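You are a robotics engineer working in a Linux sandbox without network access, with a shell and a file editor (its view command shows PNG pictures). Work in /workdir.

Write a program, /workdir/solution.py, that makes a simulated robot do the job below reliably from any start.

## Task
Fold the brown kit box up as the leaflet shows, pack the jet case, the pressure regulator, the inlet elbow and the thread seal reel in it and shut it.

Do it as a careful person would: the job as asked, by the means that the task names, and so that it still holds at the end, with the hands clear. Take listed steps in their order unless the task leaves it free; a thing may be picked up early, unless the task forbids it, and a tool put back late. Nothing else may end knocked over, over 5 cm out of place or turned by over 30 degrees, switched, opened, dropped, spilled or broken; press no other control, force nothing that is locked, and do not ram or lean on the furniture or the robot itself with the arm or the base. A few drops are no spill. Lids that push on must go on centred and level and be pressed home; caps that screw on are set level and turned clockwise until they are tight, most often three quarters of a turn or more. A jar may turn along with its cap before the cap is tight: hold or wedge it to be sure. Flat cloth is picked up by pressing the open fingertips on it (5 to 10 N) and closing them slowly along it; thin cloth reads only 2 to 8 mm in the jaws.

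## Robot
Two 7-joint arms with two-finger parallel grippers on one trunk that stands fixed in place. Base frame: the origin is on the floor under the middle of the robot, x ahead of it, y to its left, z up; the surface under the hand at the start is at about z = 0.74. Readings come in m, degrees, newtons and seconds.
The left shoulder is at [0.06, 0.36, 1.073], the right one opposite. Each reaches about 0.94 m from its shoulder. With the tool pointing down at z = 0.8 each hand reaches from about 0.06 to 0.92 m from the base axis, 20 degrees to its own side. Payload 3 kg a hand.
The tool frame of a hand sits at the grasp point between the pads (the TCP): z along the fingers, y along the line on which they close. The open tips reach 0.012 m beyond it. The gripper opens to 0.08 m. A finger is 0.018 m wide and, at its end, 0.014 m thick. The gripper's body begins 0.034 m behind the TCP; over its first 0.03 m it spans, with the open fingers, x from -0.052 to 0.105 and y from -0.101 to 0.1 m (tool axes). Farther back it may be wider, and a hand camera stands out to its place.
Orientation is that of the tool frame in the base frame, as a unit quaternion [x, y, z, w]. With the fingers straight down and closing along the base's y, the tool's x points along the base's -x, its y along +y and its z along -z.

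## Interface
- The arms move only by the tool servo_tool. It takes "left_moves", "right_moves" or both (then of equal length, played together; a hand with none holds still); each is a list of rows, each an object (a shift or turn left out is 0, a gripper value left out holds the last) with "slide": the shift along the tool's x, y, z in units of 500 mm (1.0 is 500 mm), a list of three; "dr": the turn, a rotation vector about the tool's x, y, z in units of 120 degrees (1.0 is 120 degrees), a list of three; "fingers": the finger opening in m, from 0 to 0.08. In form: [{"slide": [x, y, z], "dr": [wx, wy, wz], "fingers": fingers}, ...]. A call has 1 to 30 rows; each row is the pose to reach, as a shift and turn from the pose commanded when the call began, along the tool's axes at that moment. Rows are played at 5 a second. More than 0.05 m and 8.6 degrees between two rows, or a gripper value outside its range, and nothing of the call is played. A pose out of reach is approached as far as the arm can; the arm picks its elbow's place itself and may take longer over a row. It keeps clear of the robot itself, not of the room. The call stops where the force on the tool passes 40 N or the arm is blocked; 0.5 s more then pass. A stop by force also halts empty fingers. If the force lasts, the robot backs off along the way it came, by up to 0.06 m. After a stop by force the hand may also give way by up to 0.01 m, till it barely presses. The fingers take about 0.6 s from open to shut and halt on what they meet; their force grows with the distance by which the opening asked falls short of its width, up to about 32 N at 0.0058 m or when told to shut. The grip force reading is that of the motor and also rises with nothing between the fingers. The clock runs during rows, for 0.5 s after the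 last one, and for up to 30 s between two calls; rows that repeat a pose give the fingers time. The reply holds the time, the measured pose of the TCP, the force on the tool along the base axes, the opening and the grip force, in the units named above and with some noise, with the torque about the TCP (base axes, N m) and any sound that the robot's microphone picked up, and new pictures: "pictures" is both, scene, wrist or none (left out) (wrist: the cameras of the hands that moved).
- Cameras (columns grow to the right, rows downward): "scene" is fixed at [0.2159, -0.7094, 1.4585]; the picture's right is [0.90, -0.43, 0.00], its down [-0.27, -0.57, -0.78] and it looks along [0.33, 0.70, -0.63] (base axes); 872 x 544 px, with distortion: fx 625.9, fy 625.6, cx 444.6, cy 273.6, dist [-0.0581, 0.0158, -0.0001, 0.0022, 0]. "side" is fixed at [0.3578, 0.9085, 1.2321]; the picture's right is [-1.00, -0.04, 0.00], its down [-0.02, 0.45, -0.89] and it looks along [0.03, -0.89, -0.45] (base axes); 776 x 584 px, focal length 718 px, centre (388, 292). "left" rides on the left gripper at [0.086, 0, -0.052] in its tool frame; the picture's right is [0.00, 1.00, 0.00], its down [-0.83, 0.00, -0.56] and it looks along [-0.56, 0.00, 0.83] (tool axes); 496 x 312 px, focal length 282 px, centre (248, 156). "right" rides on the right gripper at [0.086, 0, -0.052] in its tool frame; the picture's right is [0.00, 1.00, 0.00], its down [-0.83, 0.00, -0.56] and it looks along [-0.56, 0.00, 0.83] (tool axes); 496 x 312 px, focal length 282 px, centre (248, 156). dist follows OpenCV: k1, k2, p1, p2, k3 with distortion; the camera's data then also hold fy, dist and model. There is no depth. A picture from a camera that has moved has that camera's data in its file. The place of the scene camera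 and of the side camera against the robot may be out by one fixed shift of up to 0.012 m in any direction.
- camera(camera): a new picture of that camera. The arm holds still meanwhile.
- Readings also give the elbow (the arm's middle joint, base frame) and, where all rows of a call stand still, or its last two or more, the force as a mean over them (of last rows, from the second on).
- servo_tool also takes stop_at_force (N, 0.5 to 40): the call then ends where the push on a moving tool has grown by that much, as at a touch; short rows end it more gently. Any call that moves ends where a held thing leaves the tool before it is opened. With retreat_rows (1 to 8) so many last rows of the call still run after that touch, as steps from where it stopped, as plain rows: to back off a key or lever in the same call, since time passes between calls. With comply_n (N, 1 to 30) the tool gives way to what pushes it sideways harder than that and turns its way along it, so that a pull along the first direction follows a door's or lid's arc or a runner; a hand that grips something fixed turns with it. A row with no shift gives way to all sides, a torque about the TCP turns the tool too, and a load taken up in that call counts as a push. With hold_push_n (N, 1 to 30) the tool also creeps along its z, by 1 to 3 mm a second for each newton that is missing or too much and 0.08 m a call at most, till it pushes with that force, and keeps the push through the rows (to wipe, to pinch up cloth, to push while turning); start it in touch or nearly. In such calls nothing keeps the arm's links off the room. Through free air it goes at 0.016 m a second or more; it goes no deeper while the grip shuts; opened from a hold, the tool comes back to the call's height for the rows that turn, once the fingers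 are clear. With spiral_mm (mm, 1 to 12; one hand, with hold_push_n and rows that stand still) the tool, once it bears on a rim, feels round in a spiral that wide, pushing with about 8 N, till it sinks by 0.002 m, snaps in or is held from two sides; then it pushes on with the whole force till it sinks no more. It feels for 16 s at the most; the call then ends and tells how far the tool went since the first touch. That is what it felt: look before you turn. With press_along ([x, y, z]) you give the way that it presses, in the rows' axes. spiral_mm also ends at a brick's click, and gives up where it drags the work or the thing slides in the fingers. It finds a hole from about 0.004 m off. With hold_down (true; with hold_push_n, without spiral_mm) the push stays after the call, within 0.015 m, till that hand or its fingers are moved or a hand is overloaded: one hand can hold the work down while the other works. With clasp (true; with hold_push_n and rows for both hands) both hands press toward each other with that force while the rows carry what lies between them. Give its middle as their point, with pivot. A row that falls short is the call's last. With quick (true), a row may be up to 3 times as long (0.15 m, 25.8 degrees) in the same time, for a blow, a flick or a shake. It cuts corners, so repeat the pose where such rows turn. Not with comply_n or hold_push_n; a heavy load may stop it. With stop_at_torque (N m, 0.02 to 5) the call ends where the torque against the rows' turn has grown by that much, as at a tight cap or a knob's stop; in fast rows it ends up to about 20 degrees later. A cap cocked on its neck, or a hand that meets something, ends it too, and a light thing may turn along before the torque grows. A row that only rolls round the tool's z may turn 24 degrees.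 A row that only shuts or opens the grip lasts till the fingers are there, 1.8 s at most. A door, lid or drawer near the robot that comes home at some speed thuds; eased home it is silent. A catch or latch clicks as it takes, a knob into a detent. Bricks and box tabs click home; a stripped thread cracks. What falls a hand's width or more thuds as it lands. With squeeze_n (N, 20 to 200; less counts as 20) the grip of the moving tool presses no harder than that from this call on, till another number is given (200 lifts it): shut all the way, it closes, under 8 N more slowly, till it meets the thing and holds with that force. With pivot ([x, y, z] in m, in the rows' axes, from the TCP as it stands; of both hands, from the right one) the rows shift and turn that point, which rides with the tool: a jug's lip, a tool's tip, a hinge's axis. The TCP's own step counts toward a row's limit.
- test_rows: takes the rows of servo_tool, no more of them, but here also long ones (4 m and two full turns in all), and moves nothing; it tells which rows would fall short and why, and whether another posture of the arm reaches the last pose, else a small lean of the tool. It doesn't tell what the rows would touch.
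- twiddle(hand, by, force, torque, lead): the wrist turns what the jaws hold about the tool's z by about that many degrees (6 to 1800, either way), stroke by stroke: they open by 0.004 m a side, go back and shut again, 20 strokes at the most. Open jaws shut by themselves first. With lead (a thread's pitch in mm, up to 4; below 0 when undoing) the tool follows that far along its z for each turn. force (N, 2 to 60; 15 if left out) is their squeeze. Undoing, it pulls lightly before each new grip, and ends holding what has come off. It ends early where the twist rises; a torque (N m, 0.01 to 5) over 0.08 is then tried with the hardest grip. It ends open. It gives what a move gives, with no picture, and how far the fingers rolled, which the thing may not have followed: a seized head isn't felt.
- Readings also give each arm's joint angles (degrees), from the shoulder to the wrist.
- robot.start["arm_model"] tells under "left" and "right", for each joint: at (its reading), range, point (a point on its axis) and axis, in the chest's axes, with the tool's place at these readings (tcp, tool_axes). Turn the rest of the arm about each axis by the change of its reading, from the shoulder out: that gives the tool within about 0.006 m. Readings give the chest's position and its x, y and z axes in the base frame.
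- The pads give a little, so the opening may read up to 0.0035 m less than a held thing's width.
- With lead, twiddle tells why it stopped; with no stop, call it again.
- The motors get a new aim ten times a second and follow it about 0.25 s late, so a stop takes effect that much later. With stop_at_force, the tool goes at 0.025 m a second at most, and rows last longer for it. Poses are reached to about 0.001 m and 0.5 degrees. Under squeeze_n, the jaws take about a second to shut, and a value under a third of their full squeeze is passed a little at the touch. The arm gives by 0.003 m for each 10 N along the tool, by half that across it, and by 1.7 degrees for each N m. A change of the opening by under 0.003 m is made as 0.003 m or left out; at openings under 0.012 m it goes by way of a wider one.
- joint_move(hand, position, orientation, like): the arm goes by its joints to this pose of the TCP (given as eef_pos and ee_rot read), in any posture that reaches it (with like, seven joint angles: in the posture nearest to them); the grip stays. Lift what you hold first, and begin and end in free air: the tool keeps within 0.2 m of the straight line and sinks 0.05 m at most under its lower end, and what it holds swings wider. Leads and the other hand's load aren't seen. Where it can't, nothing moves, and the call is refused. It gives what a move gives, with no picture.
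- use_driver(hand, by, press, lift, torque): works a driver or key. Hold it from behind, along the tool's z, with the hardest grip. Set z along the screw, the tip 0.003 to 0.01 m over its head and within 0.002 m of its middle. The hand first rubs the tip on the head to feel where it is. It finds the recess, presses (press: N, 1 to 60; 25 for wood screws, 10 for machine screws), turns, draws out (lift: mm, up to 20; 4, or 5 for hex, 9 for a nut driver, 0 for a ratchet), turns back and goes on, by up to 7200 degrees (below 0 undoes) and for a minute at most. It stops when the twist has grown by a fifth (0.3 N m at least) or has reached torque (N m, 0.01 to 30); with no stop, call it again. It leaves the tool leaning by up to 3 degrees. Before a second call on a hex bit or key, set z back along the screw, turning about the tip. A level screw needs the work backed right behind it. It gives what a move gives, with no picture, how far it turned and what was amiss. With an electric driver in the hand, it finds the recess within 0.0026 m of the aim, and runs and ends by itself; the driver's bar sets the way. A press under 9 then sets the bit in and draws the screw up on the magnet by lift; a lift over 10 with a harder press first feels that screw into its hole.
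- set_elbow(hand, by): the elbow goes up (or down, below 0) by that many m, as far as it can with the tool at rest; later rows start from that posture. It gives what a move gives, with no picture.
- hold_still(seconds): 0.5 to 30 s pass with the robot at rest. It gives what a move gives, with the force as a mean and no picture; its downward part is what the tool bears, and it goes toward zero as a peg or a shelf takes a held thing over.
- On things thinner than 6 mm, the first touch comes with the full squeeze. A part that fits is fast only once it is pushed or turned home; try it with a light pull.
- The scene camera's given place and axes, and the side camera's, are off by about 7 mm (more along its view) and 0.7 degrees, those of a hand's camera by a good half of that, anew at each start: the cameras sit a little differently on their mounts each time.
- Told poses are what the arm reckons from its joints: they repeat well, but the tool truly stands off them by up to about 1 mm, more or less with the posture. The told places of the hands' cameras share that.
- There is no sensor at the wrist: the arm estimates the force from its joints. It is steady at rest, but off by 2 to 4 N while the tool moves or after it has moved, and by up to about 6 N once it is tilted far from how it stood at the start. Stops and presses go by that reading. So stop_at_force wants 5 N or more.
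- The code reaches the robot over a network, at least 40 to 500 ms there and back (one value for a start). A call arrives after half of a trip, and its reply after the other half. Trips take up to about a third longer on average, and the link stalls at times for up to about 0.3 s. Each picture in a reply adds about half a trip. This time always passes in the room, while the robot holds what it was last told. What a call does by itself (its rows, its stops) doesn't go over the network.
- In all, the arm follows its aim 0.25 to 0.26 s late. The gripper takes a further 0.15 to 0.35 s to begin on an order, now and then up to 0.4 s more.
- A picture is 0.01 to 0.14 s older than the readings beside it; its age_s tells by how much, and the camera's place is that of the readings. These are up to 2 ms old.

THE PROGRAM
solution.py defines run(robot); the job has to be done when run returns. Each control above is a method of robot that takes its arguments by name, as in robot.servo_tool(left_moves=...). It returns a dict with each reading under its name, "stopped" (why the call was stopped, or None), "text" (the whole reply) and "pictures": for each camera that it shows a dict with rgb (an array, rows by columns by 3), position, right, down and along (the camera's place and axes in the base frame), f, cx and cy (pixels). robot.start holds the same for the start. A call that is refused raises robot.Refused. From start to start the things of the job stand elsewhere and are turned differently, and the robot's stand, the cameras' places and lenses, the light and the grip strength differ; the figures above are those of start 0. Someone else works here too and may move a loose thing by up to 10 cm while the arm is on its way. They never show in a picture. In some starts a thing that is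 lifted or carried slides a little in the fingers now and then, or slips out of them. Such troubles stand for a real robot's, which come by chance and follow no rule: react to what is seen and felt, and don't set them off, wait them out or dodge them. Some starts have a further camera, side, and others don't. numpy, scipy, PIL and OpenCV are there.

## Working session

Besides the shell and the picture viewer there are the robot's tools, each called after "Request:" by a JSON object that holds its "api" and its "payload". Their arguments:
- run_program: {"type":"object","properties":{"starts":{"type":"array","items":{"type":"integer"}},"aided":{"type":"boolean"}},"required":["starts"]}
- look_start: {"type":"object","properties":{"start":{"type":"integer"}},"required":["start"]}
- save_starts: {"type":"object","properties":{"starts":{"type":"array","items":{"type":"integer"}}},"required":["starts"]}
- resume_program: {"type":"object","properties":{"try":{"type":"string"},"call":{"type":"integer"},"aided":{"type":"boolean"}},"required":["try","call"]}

Start 0 reads:
clock: 0.0
left_eef_pos: [0.5067, 0.252, 0.9946]
left_ee_rot: [0.0, 1.0, 0.0, 0.0]
left_force: [0.0, 0.0, 0.0]
left_wrist_torque: [0.0, 0.0, 0.0]
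left_gripper_width: 0.08
left_grip_force: 0.0
left_joint angles: [8.6, -9.1, 4.9, 141.2, 1.1, 47.9, 12.8]
left_elbow: [0.09, 0.3479, 1.3981]
right_eef_pos: [0.5865, -0.1117, 1.0555]
right_ee_rot: [-0.001, 1.0, 0.0, 0.001]
right_force: [0.0, 0.0, 0.0]
right_wrist_torque: [0.0, 0.0, 0.0]
right_gripper_width: 0.08
right_grip_force: 0.1
right_joint angles: [20.3, 6.6, 5.2, 112.6, -0.7, 60.8, 25.7]
right_elbow: [0.1681, -0.312, 1.377]
chest position: [-0.0, 0.0, 1.0731]
chest axes: [[1.0, 0.0, 0.0], [0.0, 1.0, 0.0], [0.0, 0.0, 1.0]]
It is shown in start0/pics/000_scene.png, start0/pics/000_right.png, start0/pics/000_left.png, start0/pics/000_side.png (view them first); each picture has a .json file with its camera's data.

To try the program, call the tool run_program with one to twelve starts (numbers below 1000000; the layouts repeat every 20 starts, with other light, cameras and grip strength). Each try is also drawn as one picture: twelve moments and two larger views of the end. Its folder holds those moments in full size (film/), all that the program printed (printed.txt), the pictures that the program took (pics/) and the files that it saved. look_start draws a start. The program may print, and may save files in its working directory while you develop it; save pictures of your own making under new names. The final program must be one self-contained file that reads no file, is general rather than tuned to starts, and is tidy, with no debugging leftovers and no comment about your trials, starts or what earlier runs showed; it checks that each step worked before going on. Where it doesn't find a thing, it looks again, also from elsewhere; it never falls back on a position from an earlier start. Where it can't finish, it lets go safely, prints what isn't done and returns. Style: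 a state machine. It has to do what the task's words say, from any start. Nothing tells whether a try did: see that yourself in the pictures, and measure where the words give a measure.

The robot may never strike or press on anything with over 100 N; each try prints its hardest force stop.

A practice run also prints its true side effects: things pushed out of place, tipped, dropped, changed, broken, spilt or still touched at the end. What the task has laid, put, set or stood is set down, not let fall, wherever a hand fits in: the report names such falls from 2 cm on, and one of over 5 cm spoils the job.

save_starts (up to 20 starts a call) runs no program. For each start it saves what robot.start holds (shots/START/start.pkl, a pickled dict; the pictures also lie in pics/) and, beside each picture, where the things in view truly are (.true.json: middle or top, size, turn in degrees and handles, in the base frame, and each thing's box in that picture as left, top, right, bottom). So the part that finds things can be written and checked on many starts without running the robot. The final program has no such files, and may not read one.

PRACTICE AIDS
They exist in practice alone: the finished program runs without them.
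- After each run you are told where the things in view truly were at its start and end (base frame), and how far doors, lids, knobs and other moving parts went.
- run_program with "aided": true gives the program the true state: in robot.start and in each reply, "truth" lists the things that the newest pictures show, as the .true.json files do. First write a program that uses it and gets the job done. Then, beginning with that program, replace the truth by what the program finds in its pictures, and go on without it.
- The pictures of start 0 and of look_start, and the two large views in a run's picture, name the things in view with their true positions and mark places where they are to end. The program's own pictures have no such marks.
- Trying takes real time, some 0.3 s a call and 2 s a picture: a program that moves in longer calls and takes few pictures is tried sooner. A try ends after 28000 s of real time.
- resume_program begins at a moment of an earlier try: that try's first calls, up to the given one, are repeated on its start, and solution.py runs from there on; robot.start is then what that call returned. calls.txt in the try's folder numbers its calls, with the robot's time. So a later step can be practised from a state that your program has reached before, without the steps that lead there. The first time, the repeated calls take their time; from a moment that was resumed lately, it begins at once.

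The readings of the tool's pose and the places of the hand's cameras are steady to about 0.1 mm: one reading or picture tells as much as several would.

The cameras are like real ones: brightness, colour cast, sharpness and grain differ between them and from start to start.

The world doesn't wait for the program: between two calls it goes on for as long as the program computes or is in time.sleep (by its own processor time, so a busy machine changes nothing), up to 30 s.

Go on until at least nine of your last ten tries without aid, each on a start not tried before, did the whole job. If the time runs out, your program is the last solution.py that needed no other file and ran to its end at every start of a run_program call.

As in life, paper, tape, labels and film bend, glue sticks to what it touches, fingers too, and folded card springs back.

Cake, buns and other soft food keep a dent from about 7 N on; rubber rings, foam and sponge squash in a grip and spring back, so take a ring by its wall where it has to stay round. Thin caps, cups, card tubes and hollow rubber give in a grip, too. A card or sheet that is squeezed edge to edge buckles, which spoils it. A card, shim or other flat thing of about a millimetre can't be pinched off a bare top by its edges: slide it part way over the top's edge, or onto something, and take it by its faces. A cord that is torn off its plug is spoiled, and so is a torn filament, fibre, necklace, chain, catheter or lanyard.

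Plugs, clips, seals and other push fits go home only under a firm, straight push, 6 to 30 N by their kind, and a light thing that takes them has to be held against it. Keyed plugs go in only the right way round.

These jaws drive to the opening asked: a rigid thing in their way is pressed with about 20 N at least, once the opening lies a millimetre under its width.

```bash
cd /workdir; ls -laR . | head -50; cat start0/pics/*.json; nproc; free -g; python3 --version
```

```text
.:
total 16
drwxr-xr-x  4 agent agent 4096 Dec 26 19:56 .
drwxr-xr-x 22 root  root  4096 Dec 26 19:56 ..
drwxr-xr-x  2 agent agent 4096 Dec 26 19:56 pics
drwxr-xr-x  3 agent agent 4096 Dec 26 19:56 start0

./pics:
total 8
drwxr-xr-x 2 agent agent 4096 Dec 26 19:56 .
drwxr-xr-x 4 agent agent 4096 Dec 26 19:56 ..

./start0:
total 12
drwxr-xr-x 3 agent agent 4096 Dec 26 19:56 .
drwxr-xr-x 4 agent agent 4096 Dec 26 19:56 ..
drwxr-xr-x 2 agent agent 4096 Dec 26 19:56 pics

./start0/pics:
total 1628
drwxr-xr-x 2 agent agent   4096 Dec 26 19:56 .
drwxr-xr-x 3 agent agent   4096 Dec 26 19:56 ..
-rw-r--r-- 1 agent agent    195 Jan  1  1970 000_left.json
-rw-r--r-- 1 agent agent 240455 Jan  1  1970 000_left.png
-rw-r--r-- 1 agent agent    194 Jan  1  1970 000_right.json
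-rw-r--r-- 1 agent agent 202483 Jan  1  1970 000_right.png
-rw-r--r-- 1 agent agent    278 Jan  1  1970 000_scene.json
-rw-r--r-- 1 agent agent 599071 Jan  1  1970 000_scene.png
-rw-r--r-- 1 agent agent    199 Jan  1  1970 000_side.json
-rw-r--r-- 1 agent agent 591432 Jan  1  1970 000_side.png
{"position": [0.4209, 0.2516, 1.0459], "right": [0.0002, 1.0, 0.0007], "down": [0.8269, -0.0006, 0.5623], "along": [0.5623, 0.0004, -0.8269], "f": 282.1, "cx": 248.0, "cy": 156.0, "age_s": 0.107}{"position": [0.5001, -0.1125, 1.1074], "right": [-0.0012, 1.0, 0.0009], "down": [0.826, 0.0004, 0.5637], "along": [0.5637, 0.0015, -0.826], "f": 282.1, "cx": 248.0, "cy": 156.0, "age_s": 0.108}{"position": [0.2159, -0.7094, 1.4585], "right": [0.9034, -0.4287, 0.0], "down": [-0.2684, -0.5657, -0.7797], "along": [0.3343, 0.7044, -0.6261], "f": 625.9, "cx": 444.6, "cy": 273.6, "fy": 625.6, "dist": [-0.0581, 0.0158, -0.0001, 0.0022, 0], "model": "radial", "age_s": 0.088}{"position": [0.3578, 0.9085, 1.2321], "right": [-0.9993, -0.0363, 0.0], "down": [-0.0163, 0.4495, -0.8931], "along": [0.0324, -0.8926, -0.4498], "f": 718.0, "cx": 388.0, "cy": 292.0, "age_s": 0.109}2
               total        used        free      shared  buff/cache   available
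Mem:               3           0           3           0           0           3
Swap:              0           0           0
Python 3.13.15
```

View /workdir/start0/pics/000_scene.png

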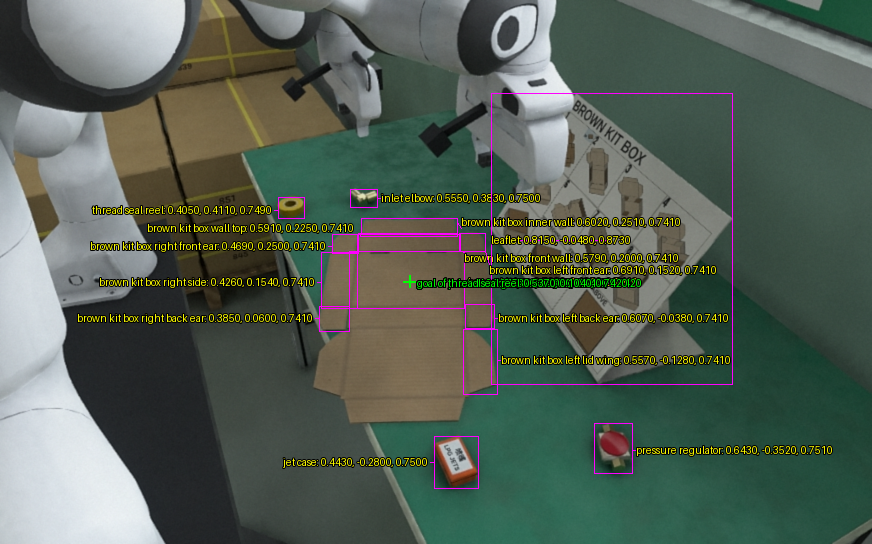

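View /workdir/start0/pics/000_side.png

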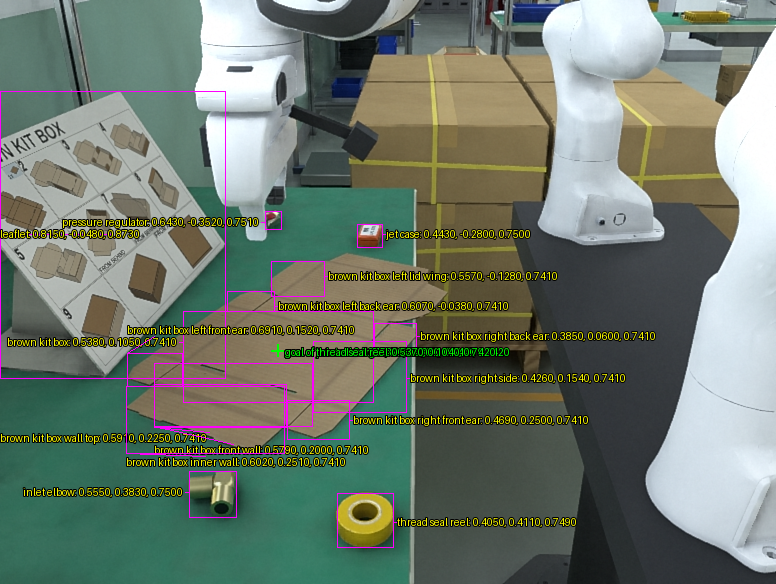

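View /workdir/start0/pics/000_left.png

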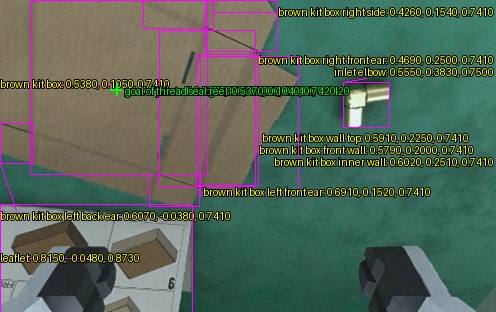

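View /workdir/start0/pics/000_right.png

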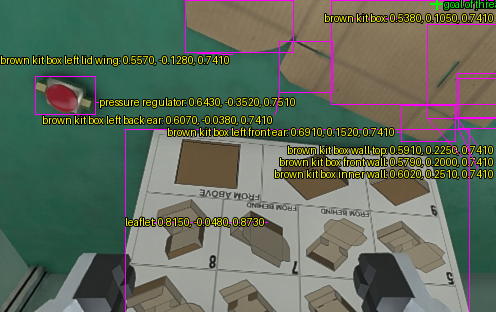

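Request:
{"api": "save_starts", "payload": {"starts": [0,1,2,3,4,5,6,7,8,9,10,11,12,13,14,15,16,17,18,19]}}

```text
shots/0: start.pkl, pics/000_scene.true.json, pics/000_right.true.json, pics/000_left.true.json, pics/000_side.true.json
shots/1: start.pkl, pics/000_scene.true.json, pics/000_right.true.json, pics/000_left.true.json, pics/000_side.true.json
shots/2: start.pkl, pics/000_scene.true.json, pics/000_right.true.json, pics/000_left.true.json, pics/000_side.true.json
shots/3: start.pkl, pics/000_scene.true.json, pics/000_right.true.json, pics/000_left.true.json, pics/000_side.true.json
shots/4: start.pkl, pics/000_scene.true.json, pics/000_right.true.json, pics/000_left.true.json, pics/000_side.true.json
shots/5: start.pkl, pics/000_scene.true.json, pics/000_right.true.json, pics/000_left.true.json, pics/000_side.true.json
shots/6: start.pkl, pics/000_scene.true.json, pics/000_right.true.json, pics/000_left.true.json, pics/000_side.true.json
shots/7: start.pkl, pics/000_scene.true.json, pics/000_right.true.json, pics/000_left.true.json, pics/000_side.true.json
shots/8: start.pkl, pics/000_scene.true.json, pics/000_right.true.json, pics/000_left.true.json, pics/000_side.true.json
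shots/9: start.pkl, pics/000_scene.true.json, pics/000_right.true.json, pics/000_left.true.json, pics/000_side.true.json
shots/10: start.pkl, pics/000_scene.true.json, pics/000_right.true.json, pics/000_left.true.json, pics/000_side.true.json
shots/11: start.pkl, pics/000_scene.true.json, pics/000_right.true.json, pics/000_left.true.json, pics/000_side.true.json
shots/12: start.pkl, pics/000_scene.true.json, pics/000_right.true.json, pics/000_left.true.json, pics/000_side.true.json
shots/13: start.pkl, pics/000_scene.true.json, pics/000_right.true.json, pics/000_left.true.json, pics/000_side.true.json
shots/14: start.pkl, pics/000_scene.true.json, pics/000_right.true.json, pics/000_left.true.json, pics/000_side.true.json
shots/15: start.pkl, pics/000_scene.true.json, pics/000_right.true.json, pics/000_left.true.json, pics/000_side.true.json
shots/16: start.pkl, pics/000_scene.true.json, pics/000_right.true.json, pics/000_left.true.json, pics/000_side.true.json
shots/17: start.pkl, pics/000_scene.true.json, pics/000_right.true.json, pics/000_left.true.json, pics/000_side.true.json
shots/18: start.pkl, pics/000_scene.true.json, pics/000_right.true.json, pics/000_left.true.json, pics/000_side.true.json
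shots/19: start.pkl, pics/000_scene.true.json, pics/000_right.true.json, pics/000_left.true.json, pics/000_side.true.json
```

```bash
cd /workdir; ls -R shots/0 shots/1; python3 -c "
import pickle,json
d=pickle.load(open('shots/0/start.pkl','rb'))
for k,v in d.items():
    if k=='pictures':
        for c,p in v.items(): print(c,{a:(b.shape if a=='rgb' else b) for a,b in p.items()})
    else: print(k,':',v)
"; python3 -m json.tool --compact shots/0/pics/000_scene.true.json; pip list 2>/dev/null
```

```text
shots/0:
pics
start.pkl

shots/0/pics:
000_left.json
000_left.png
000_left.true.json
000_right.json
000_right.png
000_right.true.json
000_scene.json
000_scene.png
000_scene.true.json
000_side.json
000_side.png
000_side.true.json

shots/1:
pics
start.pkl

shots/1/pics:
000_left.json
000_left.png
000_left.true.json
000_right.json
000_right.png
000_right.true.json
000_scene.json
000_scene.png
000_scene.true.json
000_side.json
000_side.png
000_side.true.json
stopped : None
text : clock: 0.0
left_eef_pos: [0.5067, 0.252, 0.9946]
left_ee_rot: [0.0, 1.0, 0.0, 0.0]
left_force: [0.0, 0.0, 0.0]
left_wrist_torque: [0.0, 0.0, 0.0]
left_gripper_width: 0.08
left_grip_force: 0.0
left_joint angles: [8.6, -9.1, 4.9, 141.2, 1.1, 47.9, 12.8]
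left_elbow: [0.09, 0.3479, 1.3981]
right_eef_pos: [0.5865, -0.1117, 1.0555]
right_ee_rot: [-0.001, 1.0, 0.0, 0.001]
right_force: [0.0, 0.0, 0.0]
right_wrist_torque: [0.0, 0.0, 0.0]
right_gripper_width: 0.08
right_grip_force: 0.1
right_joint angles: [20.3, 6.6, 5.2, 112.6, -0.7, 60.8, 25.7]
right_elbow: [0.1681, -0.312, 1.377]
chest position: [-0.0, 0.0, 1.0731]
chest axes: [[1.0, 0.0, 0.0], [0.0, 1.0, 0.0], [0.0, 0.0, 1.0]]
clock : 0.0
left_eef_pos : [0.5067, 0.252, 0.9946]
left_ee_rot : [0.0, 1.0, 0.0, 0.0]
left_force : [0.0, 0.0, 0.0]
left_wrist_torque : [0.0, 0.0, 0.0]
left_gripper_width : 0.08
left_grip_force : 0.0
left_joint angles : [8.6, -9.1, 4.9, 141.2, 1.1, 47.9, 12.8]
left_elbow : [0.09, 0.3479, 1.3981]
right_eef_pos : [0.5865, -0.1117, 1.0555]
right_ee_rot : [-0.001, 1.0, 0.0, 0.001]
right_force : [0.0, 0.0, 0.0]
right_wrist_torque : [0.0, 0.0, 0.0]
right_gripper_width : 0.08
right_grip_force : 0.1
right_joint angles : [20.3, 6.6, 5.2, 112.6, -0.7, 60.8, 25.7]
right_elbow : [0.1681, -0.312, 1.377]
chest position : [-0.0, 0.0, 1.0731]
chest axes : [[1.0, 0.0, 0.0], [0.0, 1.0, 0.0], [0.0, 0.0, 1.0]]
scene {'position': array([ 0.2159, -0.7094,  1.4585]), 'right': array([ 0.9034, -0.4287,  0.    ]), 'down': array([-0.2684, -0.5657, -0.7797]), 'along': array([ 0.3343,  0.7044, -0.6261]), 'f': 625.9, 'cx': 444.6, 'cy': 273.6, 'fy': 625.6, 'dist': array([-0.0581,  0.0158, -0.0001,  0.0022,  0.    ]), 'model': 'radial', 'age_s': 0.088, 'rgb': (544, 872, 3)}
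right {'position': array([ 0.5001, -0.1125,  1.1074]), 'right': array([-1.2e-03,  1.0e+00,  9.0e-04]), 'down': array([8.260e-01, 4.000e-04, 5.637e-01]), 'along': array([ 0.5637,  0.0015, -0.826 ]), 'f': 282.1, 'cx': 248.0, 'cy': 156.0, 'age_s': 0.108, 'rgb': (312, 496, 3)}
left {'position': array([0.4209, 0.2516, 1.0459]), 'right': array([2.e-04, 1.e+00, 7.e-04]), 'down': array([ 8.269e-01, -6.000e-04,  5.623e-01]), 'along': array([ 5.623e-01,  4.000e-04, -8.269e-01]), 'f': 282.1, 'cx': 248.0, 'cy': 156.0, 'age_s': 0.107, 'rgb': (312, 496, 3)}
side {'position': array([0.3578, 0.9085, 1.2321]), 'right': array([-0.9993, -0.0363,  0.    ]), 'down': array([-0.0163,  0.4495, -0.8931]), 'along': array([ 0.0324, -0.8926, -0.4498]), 'f': 718.0, 'cx': 388.0, 'cy': 292.0, 'age_s': 0.109, 'rgb': (584, 776, 3)}
arm_model : {'left': {'at': [8.63, -9.09, 4.95, 141.18, 1.06, 47.93, 12.78], 'range': [[-164.0, 164.0], [-99.0, 99.0], [-164.0, 164.0], [6.0, 174.0], [-164.0, 164.0], [-33.0, 179.0], [-209.0, 119.0]], 'point': [[0.06, 0.36, 0.0], [0.06, 0.36, 0.0], [0.0107, 0.3675, 0.312], [0.0898, 0.3483, 0.325], [0.4212, 0.2714, 0.1287], [0.4212, 0.2714, 0.1287], [0.5069, 0.2519, 0.0216]], 'axis': [[0.0, 0.0, -1.0], [0.15, 0.9887, 0.0], [0.1562, -0.0237, -0.9874], [0.2336, 0.9722, 0.0136], [-0.7233, 0.1644, 0.6707], [0.2215, 0.9752, -0.0001], [0.0008, -0.0001, 1.0]], 'slides': [False, False, False, False, False, False, False], 'tcp': [0.5068, 0.2519, -0.0784], 'tool_axes': [[-1.0, 0.0002, 0.0008], [0.0002, 1.0, 0.0001], [-0.0008, 0.0001, -1.0]]}, 'right': {'at': [20.26, 6.6, 5.17, 112.6, -0.7, 60.76, 25.67], 'range': [[-164.0, 164.0], [-99.0, 99.0], [-164.0, 164.0], [6.0, 174.0], [-164.0, 164.0], [-33.0, 179.0], [-209.0, 119.0]], 'point': [[0.06, -0.36, 0.0], [0.06, -0.36, 0.0], [0.094, -0.3474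, 0.3139], [0.168, -0.3122, 0.3045], [0.5068, -0.15, 0.1894], [0.5068, -0.15, 0.1894], [0.5862, -0.1118, 0.0825]], 'axis': [[0.0, 0.0, 1.0], [-0.3463, 0.9381, 0.0], [0.1078, 0.0398, 0.9934], [-0.4289, 0.9033, 0.0104], [0.7866, 0.3791, -0.4873], [-0.4343, 0.9008, -0.0004], [0.0013, 0.0002, -1.0]], 'slides': [False, False, False, False, False, False, False], 'tcp': [0.5863, -0.1118, -0.0175], 'tool_axes': [[-1.0, -0.0012, -0.0013], [-0.0013, 1.0, 0.0002], [0.0013, 0.0002, -1.0]]}}
{"time_s":0.0,"things":[{"name":"brown kit box","centre":[0.538,0.105,0.741],"size":[0.192,0.156,0.002],"yaw":156.0,"tilt":0,"foot_top_z":[0.74,0.742],"box":[349,251,464,308]},{"name":"jet case","centre":[0.443,-0.28,0.75],"size":[0.06,0.036,0.02],"yaw":-94.0,"tilt":0,"foot_top_z":[0.74,0.76],"box":[434,436,478,488]},{"name":"brown kit box inside","top":[0.537,0.104,0.742],"size":[0.166,0.121],"yaw":156.0},{"name":"pressure regulator","centre":[0.643,-0.352,0.751],"size":[0.066,0.04,0.022],"yaw":-113.0,"tilt":0,"foot_top_z":[0.74,0.762],"box":[594,423,632,473]},{"name":"inlet elbow","centre":[0.555,0.383,0.75],"size":[0.042,0.042,0.021],"yaw":9.0,"tilt":0,"foot_top_z":[0.74,0.761],"box":[350,189,377,207]},{"name":"thread seal reel","centre":[0.405,0.411,0.749],"size":[0.052,0.049,0.018],"yaw":77.0,"tilt":0,"foot_top_z":[0.74,0.758],"box":[278,197,304,218]},{"name":"brown kit box right front ear","centre":[0.469,0.25,0.741],"handles":[[0.482,0.269,0.741]],"moves":"turns","axis":[0.92,-0.4,0.0],"pivot":[0.456,0.223,0.741],"now":-0.0,"shut_open":[90.0,0.0],"box":[332,234,358,253]},{"name":"brown kit box wall top","centre":[0.591,0.225,0.741],"moves":"turns","axis":[0.92,-0.4,0.0],"pivot":[0.59,0.223,0.741],"now":-0.0,"shut_open":[90.0,0.0],"box":[360,233,457,236]},{"name":"brown kit box front wall","centre":[0.579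,0.2,0.741],"moves":"turns","axis":[0.92,-0.4,0.0],"pivot":[0.569,0.176,0.741],"now":-0.0,"shut_open":[90.0,0.0],"box":[357,234,460,251]},{"name":"brown kit box inner wall","centre":[0.602,0.251,0.741],"handles":[[0.609,0.266,0.741]],"moves":"turns","axis":[0.92,-0.4,0.0],"pivot":[0.592,0.228,0.741],"now":-0.0,"shut_open":[90.0,0.0],"box":[361,218,457,234]},{"name":"brown kit box right side","centre":[0.426,0.154,0.741],"moves":"turns","axis":[0.4,0.92,0.0],"pivot":[0.45,0.144,0.741],"now":0.0,"shut_open":[90.0,0.0],"box":[321,252,357,308]},{"name":"brown kit box left lid wing","centre":[0.557,-0.128,0.741],"handles":[[0.566,-0.146,0.741]],"moves":"turns","axis":[-0.4,-0.92,0.0],"pivot":[0.54,-0.118,0.741],"now":0.0,"shut_open":[90.0,0.0],"box":[463,329,497,394]},{"name":"brown kit box left back ear","centre":[0.607,-0.038,0.741],"handles":[[0.589,-0.053,0.741]],"moves":"turns","axis":[-0.92,0.4,0.0],"pivot":[0.619,-0.013,0.741],"now":0.0,"shut_open":[90.0,0.0],"box":[465,304,494,328]},{"name":"leaflet","centre":[0.815,-0.048,0.873],"size":[0.42,0.193,0.265],"yaw":-97.0,"tilt":0,"foot_top_z":[0.74,1.005],"box":[491,93,732,384]},{"name":"brown kit box left front ear","centre":[0.691,0.152,0.741],"handles":[[0.691,0.177,0.741]],"moves":"turns","axis":[0.92,-0.4,0.0],"pivot":[0.68,0.125,0.741],"now":-0.0,"shut_open":[90.0,0.0],"box":[459,233,485,251]},{"name":"brown kit box right back ear","centre":[0.385,0.06,0.741],"handles":[[0.38,0.039,0.741]],"moves":"turns","axis":[-0.92,0.4,0.0],"pivot":[0.396,0.085,0.741],"now":0.0,"shut_open":[90.0,0.0],"box":[319,306,349,331]}]}
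```

```bash
cd /workdir; python3 -c "
import json,glob,pickle
import numpy as np
for s in range(20):
    T={}
    for f in glob.glob(f'shots/{s}/pics/*.true.json'):
        for t in json.load(open(f))['things']: T[t['name']]=t
    d=pickle.load(open(f'shots/{s}/start.pkl','rb'))
    print('---',s,list(d['pictures']),d['pictures']['scene']['position'],d['pictures']['scene']['rgb'].shape,d['pictures']['left']['rgb'].shape,d['pictures']['left']['f'],d['left_eef_pos'],d['right_eef_pos'],d['chest position'], d['arm_model']['left']['point'][0])
    for n,t in T.items():
        if 'size' in t and 'centre' in t: print('   ',n,t['centre'],t['size'],t['yaw'])
    if s==0: print([n for n in T])
"; python3 -c "import cv2,scipy,numpy;print(cv2.__version__,scipy.__version__,numpy.__version__)"; python3 -c "import mujoco"; python3 -c "import matplotlib"; which gcc g++ cc
```

```text
--- 0 ['scene', 'right', 'left', 'side'] [ 0.2159 -0.7094  1.4585] (544, 872, 3) (312, 496, 3) 282.1 [0.5067, 0.252, 0.9946] [0.5865, -0.1117, 1.0555] [-0.0, 0.0, 1.0731] [0.06, 0.36, 0.0]
    brown kit box [0.538, 0.105, 0.741] [0.192, 0.156, 0.002] 156.0
    jet case [0.443, -0.28, 0.75] [0.06, 0.036, 0.02] -94.0
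    pressure regulator [0.643, -0.352, 0.751] [0.066, 0.04, 0.022] -113.0
    inlet elbow [0.555, 0.383, 0.75] [0.042, 0.042, 0.021] 9.0
    thread seal reel [0.405, 0.411, 0.749] [0.052, 0.049, 0.018] 77.0
    leaflet [0.815, -0.048, 0.873] [0.42, 0.193, 0.265] -97.0
['brown kit box', 'jet case', 'brown kit box inside', 'pressure regulator', 'inlet elbow', 'thread seal reel', 'brown kit box right front ear', 'brown kit box wall top', 'brown kit box front wall', 'brown kit box inner wall', 'brown kit box right side', 'brown kit box left lid wing', 'brown kit box left back ear', 'leaflet', 'brown kit box left front ear', 'brown kit box right back ear']
--- 1 ['scene', 'right', 'left', 'side'] [ 0.919  -0.2747  1.602 ] (544, 872, 3) (312, 496, 3) 282.1 [0.4774, 0.0852, 1.0737] [0.5011, -0.3613, 1.0467] [0.0, 0.0, 1.0728] [0.06, 0.36, 0.0]
    brown kit box [0.457, -0.109, 0.741] [0.192, 0.156, 0.002] 25.0
    jet case [0.373, -0.407, 0.75] [0.06, 0.036, 0.02] 147.0
    pressure regulator [0.473, -0.433, 0.751] [0.066, 0.04, 0.022] -29.0
    inlet elbow [0.452, 0.286, 0.75] [0.042, 0.042, 0.021] -82.0
    thread seal reel [0.605, 0.2, 0.749] [0.052, 0.049, 0.018] -133.0
--- 2 ['scene', 'right', 'left', 'side'] [-0.0966 -1.1934  2.0458] (544, 872, 3) (312, 496, 3) 282.1 [0.4818, 0.0577, 0.9811] [0.4824, -0.3993, 1.0368] [-0.0001, 0.0, 1.073] [0.06, 0.36, 0.0]
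    brown kit box [0.559, -0.165, 0.741] [0.192, 0.156, 0.002] -7.0
    jet case [0.438, -0.383, 0.75] [0.06, 0.036, 0.02] 7.0
    pressure regulator [0.588, -0.544, 0.751] [0.066, 0.04, 0.022] 115.0
    inlet elbow [0.442, 0.221, 0.75] [0.042, 0.042, 0.021] -62.0
    thread seal reel [0.591, 0.226, 0.749] [0.052, 0.049, 0.018] -168.0
--- 3 ['scene', 'right', 'left', 'side'] [-0.0036 -0.7438  1.4622] (544, 872, 3) (312, 496, 3) 282.1 [0.5231, 0.0433, 0.9947] [0.4355, -0.3342, 1.0527] [0.0001, 0.0001, 1.0729] [0.06, 0.36, 0.0]
    brown kit box [0.452, -0.16, 0.741] [0.192, 0.156, 0.002] -12.0
    jet case [0.412, -0.441, 0.75] [0.06, 0.036, 0.02] -152.0
    pressure regulator [0.648, -0.521, 0.751] [0.066, 0.04, 0.022] -42.0
    inlet elbow [0.393, 0.168, 0.75] [0.042, 0.042, 0.021] 80.0
    thread seal reel [0.458, 0.314, 0.749] [0.052, 0.049, 0.018] 142.0
    leaflet [0.754, -0.083, 0.873] [0.42, 0.193, 0.265] -87.0
--- 4 ['scene', 'right', 'left', 'side'] [0.9507 0.4169 1.3696] (544, 872, 3) (312, 496, 3) 282.1 [0.4788, 0.0769, 1.0492] [0.4679, -0.4814, 0.9712] [-0.0002, -0.0001, 1.0731] [0.06, 0.36, 0.0]
    brown kit box [0.463, -0.148, 0.741] [0.192, 0.156, 0.002] 12.0
    jet case [0.46, -0.501, 0.75] [0.06, 0.036, 0.02] 100.0
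    pressure regulator [0.597, -0.509, 0.751] [0.066, 0.04, 0.022] -10.0
    inlet elbow [0.523, 0.218, 0.75] [0.042, 0.042, 0.021] 110.0
    thread seal reel [0.634, 0.121, 0.749] [0.052, 0.049, 0.018] 136.0
--- 5 ['scene', 'right', 'left', 'side'] [ 0.0933 -0.7453  1.4025] (544, 872, 3) (312, 496, 3) 282.1 [0.5332, 0.0317, 1.0231] [0.4399, -0.3084, 1.0365] [-0.0, 0.0001, 1.0731] [0.06, 0.36, 0.0]
    brown kit box [0.448, -0.161, 0.741] [0.192, 0.156, 0.002] -17.0
    jet case [0.675, -0.449, 0.75] [0.06, 0.036, 0.02] 84.0
    pressure regulator [0.484, -0.418, 0.751] [0.066, 0.04, 0.022] 88.0
    inlet elbow [0.373, 0.216, 0.75] [0.042, 0.042, 0.021] -85.0
    thread seal reel [0.536, 0.203, 0.749] [0.052, 0.049, 0.018] -136.0
--- 6 ['scene', 'right', 'left', 'side'] [0.0325 0.6441 1.4886] (544, 872, 3) (312, 496, 3) 282.1 [0.5735, 0.176, 1.0252] [0.551, -0.2704, 1.0617] [0.0, 0.0001, 1.073] [0.06, 0.36, 0.0]
    brown kit box [0.509, -0.047, 0.741] [0.192, 0.156, 0.002] 8.0
    jet case [0.464, -0.305, 0.75] [0.06, 0.036, 0.02] 32.0
    pressure regulator [0.327, -0.369, 0.751] [0.066, 0.04, 0.022] 8.0
    inlet elbow [0.418, 0.354, 0.75] [0.042, 0.042, 0.021] -140.0
    thread seal reel [0.323, 0.28, 0.749] [0.052, 0.049, 0.018] -104.0
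    leaflet [0.779, 0.141, 0.873] [0.42, 0.193, 0.265] -79.0
--- 7 ['scene', 'right', 'left', 'side'] [0.3169 0.7857 1.4043] (544, 872, 3) (312, 496, 3) 282.1 [0.6412, 0.1603, 1.0289] [0.5489, -0.282, 1.0616] [0.0001, 0.0002, 1.073] [0.06, 0.36, 0.0]
    brown kit box [0.445, -0.035, 0.741] [0.192, 0.156, 0.002] 159.0
    jet case [0.309, -0.386, 0.75] [0.06, 0.036, 0.02] 76.0
    pressure regulator [0.568, -0.369, 0.751] [0.066, 0.04, 0.022] -75.0
    inlet elbow [0.436, 0.382, 0.75] [0.042, 0.042, 0.021] 148.0
    thread seal reel [0.538, 0.215, 0.749] [0.052, 0.049, 0.018] 117.0
    leaflet [0.807, 0.03, 0.873] [0.42, 0.193, 0.265] -93.0
--- 8 ['scene', 'right', 'left', 'side'] [ 0.0927 -1.1896  1.5217] (544, 872, 3) (312, 496, 3) 282.1 [0.5863, 0.0416, 1.0466] [0.4887, -0.3773, 1.0017] [-0.0, 0.0002, 1.0732] [0.06, 0.36, 0.0]
    brown kit box [0.614, -0.14, 0.741] [0.192, 0.156, 0.002] 8.0
    jet case [0.697, -0.546, 0.75] [0.06, 0.036, 0.02] -36.0
    pressure regulator [0.489, -0.471, 0.751] [0.066, 0.04, 0.022] 28.0
    inlet elbow [0.569, 0.208, 0.75] [0.042, 0.042, 0.021] -142.0
    thread seal reel [0.818, 0.146, 0.749] [0.052, 0.049, 0.018] 125.0
--- 9 ['scene', 'right', 'left', 'side'] [-0.2111 -1.5534  2.0113] (544, 872, 3) (312, 496, 3) 282.1 [0.6327, 0.2138, 1.0262] [0.5183, -0.2596, 0.9731] [-0.0001, -0.0001, 1.0731] [0.06, 0.36, 0.0]
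    brown kit box [0.631, -0.043, 0.741] [0.192, 0.156, 0.002] 21.0
    jet case [0.503, -0.292, 0.75] [0.06, 0.036, 0.02] -107.0
    pressure regulator [0.718, -0.318, 0.751] [0.066, 0.04, 0.022] -6.0
    inlet elbow [0.501, 0.358, 0.75] [0.042, 0.042, 0.021] 65.0
    thread seal reel [0.634, 0.318, 0.749] [0.052, 0.049, 0.018] -111.0
--- 10 ['scene', 'right', 'left', 'side'] [-0.1649  1.2509  1.8681] (544, 872, 3) (312, 496, 3) 282.1 [0.5018, 0.212, 1.0008] [0.4974, -0.2126, 0.9948] [0.0001, -0.0001, 1.0731] [0.06, 0.36, 0.0]
    brown kit box [0.592, -0.036, 0.741] [0.192, 0.156, 0.002] 31.0
    jet case [0.696, -0.349, 0.75] [0.06, 0.036, 0.02] 170.0
    pressure regulator [0.547, -0.353, 0.751] [0.066, 0.04, 0.022] -10.0
    inlet elbow [0.49, 0.46, 0.75] [0.042, 0.042, 0.021] 79.0
    thread seal reel [0.587, 0.353, 0.749] [0.052, 0.049, 0.018] -93.0
--- 11 ['scene', 'right', 'left', 'side'] [ 0.2043 -0.8393  1.368 ] (544, 872, 3) (312, 496, 3) 282.1 [0.6073, -0.0431, 1.0161] [0.4012, -0.3417, 1.0697] [-0.0001, 0.0, 1.0729] [0.06, 0.36, 0.0]
    brown kit box [0.464, -0.205, 0.741] [0.192, 0.156, 0.002] 12.0
    jet case [0.557, -0.441, 0.75] [0.06, 0.036, 0.02] -37.0
    pressure regulator [0.636, -0.524, 0.751] [0.066, 0.04, 0.022] -25.0
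    inlet elbow [0.367, 0.133, 0.75] [0.042, 0.042, 0.021] 15.0
    thread seal reel [0.689, -0.032, 0.749] [0.052, 0.049, 0.018] -25.0
--- 12 ['scene', 'right', 'left', 'side'] [0.1089 1.3671 1.851 ] (544, 872, 3) (312, 496, 3) 282.1 [0.5789, 0.2195, 1.0802] [0.5232, -0.2159, 1.0504] [0.0001, -0.0001, 1.0731] [0.06, 0.36, 0.0]
    brown kit box [0.515, -0.04, 0.741] [0.192, 0.156, 0.002] 21.0
    jet case [0.528, -0.348, 0.75] [0.06, 0.036, 0.02] -160.0
    pressure regulator [0.638, -0.358, 0.751] [0.066, 0.04, 0.022] 165.0
    inlet elbow [0.447, 0.483, 0.75] [0.042, 0.042, 0.021] -104.0
    thread seal reel [0.704, 0.37, 0.749] [0.052, 0.049, 0.018] -82.0
--- 13 ['scene', 'right', 'left', 'side'] [ 0.9592 -0.3324  1.6124] (544, 872, 3) (312, 496, 3) 282.1 [0.6169, 0.2749, 0.975] [0.4822, -0.1845, 0.9843] [0.0, -0.0001, 1.0732] [0.06, 0.36, 0.0]
    brown kit box [0.565, -0.047, 0.741] [0.192, 0.156, 0.002] 10.0
    jet case [0.357, -0.238, 0.75] [0.06, 0.036, 0.02] 70.0
    pressure regulator [0.691, -0.398, 0.751] [0.066, 0.04, 0.022] 170.0
    inlet elbow [0.355, 0.31, 0.75] [0.042, 0.042, 0.021] 160.0
    thread seal reel [0.546, 0.339, 0.749] [0.052, 0.049, 0.018] 58.0
--- 14 ['scene', 'right', 'left', 'side'] [-0.0695 -1.7018  2.1588] (544, 872, 3) (312, 496, 3) 282.1 [0.5912, 0.1195, 1.0516] [0.4251, -0.3875, 1.0542] [-0.0001, -0.0, 1.0731] [0.06, 0.36, 0.0]
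    brown kit box [0.578, -0.192, 0.741] [0.192, 0.156, 0.002] 19.0
    jet case [0.452, -0.441, 0.75] [0.06, 0.036, 0.02] 110.0
    pressure regulator [0.715, -0.462, 0.751] [0.066, 0.04, 0.022] 143.0
    inlet elbow [0.508, 0.286, 0.75] [0.042, 0.042, 0.021] 84.0
    thread seal reel [0.57, 0.185, 0.749] [0.052, 0.049, 0.018] 36.0
    leaflet [0.875, 0.003, 0.873] [0.42, 0.193, 0.265] -81.0
--- 15 ['scene', 'right', 'left', 'side'] [-0.0526 -0.982   1.5489] (544, 872, 3) (312, 496, 3) 282.1 [0.5721, 0.164, 1.0028] [0.438, -0.2846, 1.0589] [0.0001, -0.0001, 1.073] [0.06, 0.36, 0.0]
    brown kit box [0.543, -0.072, 0.741] [0.192, 0.156, 0.002] -7.0
    jet case [0.657, -0.434, 0.75] [0.06, 0.036, 0.02] 100.0
    pressure regulator [0.645, -0.342, 0.751] [0.066, 0.04, 0.022] -18.0
    inlet elbow [0.392, 0.084, 0.75] [0.042, 0.042, 0.021] 145.0
    thread seal reel [0.749, 0.295, 0.749] [0.052, 0.049, 0.018] -157.0
--- 16 ['scene', 'right', 'left', 'side'] [0.2029 0.6811 1.3959] (544, 872, 3) (312, 496, 3) 282.1 [0.5502, 0.1537, 1.0508] [0.5222, -0.2925, 0.9842] [0.0002, 0.0, 1.0731] [0.06, 0.36, 0.0]
    brown kit box [0.467, -0.168, 0.741] [0.192, 0.156, 0.002] 25.0
    jet case [0.713, -0.358, 0.75] [0.06, 0.036, 0.02] 146.0
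    pressure regulator [0.499, -0.486, 0.751] [0.066, 0.04, 0.022] -175.0
    inlet elbow [0.413, 0.229, 0.75] [0.042, 0.042, 0.021] -116.0
    thread seal reel [0.628, 0.341, 0.749] [0.052, 0.049, 0.018] -111.0
--- 17 ['scene', 'right', 'left', 'side'] [ 0.8493 -1.0678  1.6778] (544, 872, 3) (312, 496, 3) 282.1 [0.5996, 0.0045, 1.0379] [0.3668, -0.3931, 1.0228] [-0.0001, 0.0, 1.073] [0.06, 0.36, 0.0]
    brown kit box [0.475, -0.196, 0.741] [0.192, 0.156, 0.002] -25.0
    jet case [0.56, -0.473, 0.75] [0.06, 0.036, 0.02] 93.0
    pressure regulator [0.607, -0.561, 0.751] [0.066, 0.04, 0.022] -167.0
    inlet elbow [0.399, 0.144, 0.75] [0.042, 0.042, 0.021] -82.0
    thread seal reel [0.547, 0.18, 0.749] [0.052, 0.049, 0.018] -111.0
    leaflet [0.805, -0.133, 0.873] [0.42, 0.193, 0.265] -94.0
--- 18 ['scene', 'right', 'left', 'side'] [ 1.0004 -0.595   1.5811] (544, 872, 3) (312, 496, 3) 282.1 [0.484, -0.0307, 0.9751] [0.4954, -0.4826, 0.9849] [-0.0001, -0.0001, 1.073] [0.06, 0.36, 0.0]
    brown kit box [0.464, -0.23, 0.741] [0.192, 0.156, 0.002] 28.0
    jet case [0.382, -0.484, 0.75] [0.06, 0.036, 0.02] 137.0
    pressure regulator [0.541, -0.635, 0.751] [0.066, 0.04, 0.022] -130.0
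    inlet elbow [0.619, 0.165, 0.75] [0.042, 0.042, 0.021] 48.0
    thread seal reel [0.59, 0.058, 0.749] [0.052, 0.049, 0.018] 83.0
--- 19 ['scene', 'right', 'left', 'side'] [-0.0136 -0.6363  1.4124] (544, 872, 3) (312, 496, 3) 282.1 [0.4815, 0.0596, 1.0391] [0.504, -0.376, 1.0203] [-0.0, -0.0, 1.0729] [0.06, 0.36, 0.0]
    brown kit box [0.506, -0.206, 0.741] [0.192, 0.156, 0.002] 36.0
    jet case [0.638, -0.438, 0.75] [0.06, 0.036, 0.02] 139.0
    pressure regulator [0.777, -0.405, 0.751] [0.066, 0.04, 0.022] 4.0
    inlet elbow [0.428, 0.152, 0.75] [0.042, 0.042, 0.021] 69.0
    thread seal reel [0.457, 0.273, 0.749] [0.052, 0.049, 0.018] -101.0
4.12.0 1.16.1 2.3.5Traceback (most recent call last):
  File "<string>", line 1, in <module>
    import matplotlib
ModuleNotFoundError: No module named 'matplotlib'
which: no gcc in (/usr/local/sbin:/usr/local/bin:/usr/sbin:/usr/bin:/sbin:/bin)
which: no g++ in (/usr/local/sbin:/usr/local/bin:/usr/sbin:/usr/bin:/sbin:/bin)
which: no cc in (/usr/local/sbin:/usr/local/bin:/usr/sbin:/usr/bin:/sbin:/bin)
```

```bash
cd /workdir; mkdir -p tmp; python3 -c "
import pickle,cv2,numpy as np
for k in range(2):
    ims=[]
    for s in range(k*10,k*10+10):
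        d=pickle.load(open(f'shots/{s}/start.pkl','rb'))
        im=d['pictures']['scene']['rgb'][:,:,::-1]
        im=cv2.resize(im,(654,408),interpolation=cv2.INTER_AREA).copy()
        cv2.putText(im,str(s),(10,30),0,1,(0,255,255),2)
        ims.append(im)
    ims+= [ims[0]*0]*2
    cv2.imwrite(f'tmp/scenes{k}.png',np.vstack([np.hstack(ims[i*3:i*3+3]) for i in range(4)]))
"
```

```text
(no output)
```

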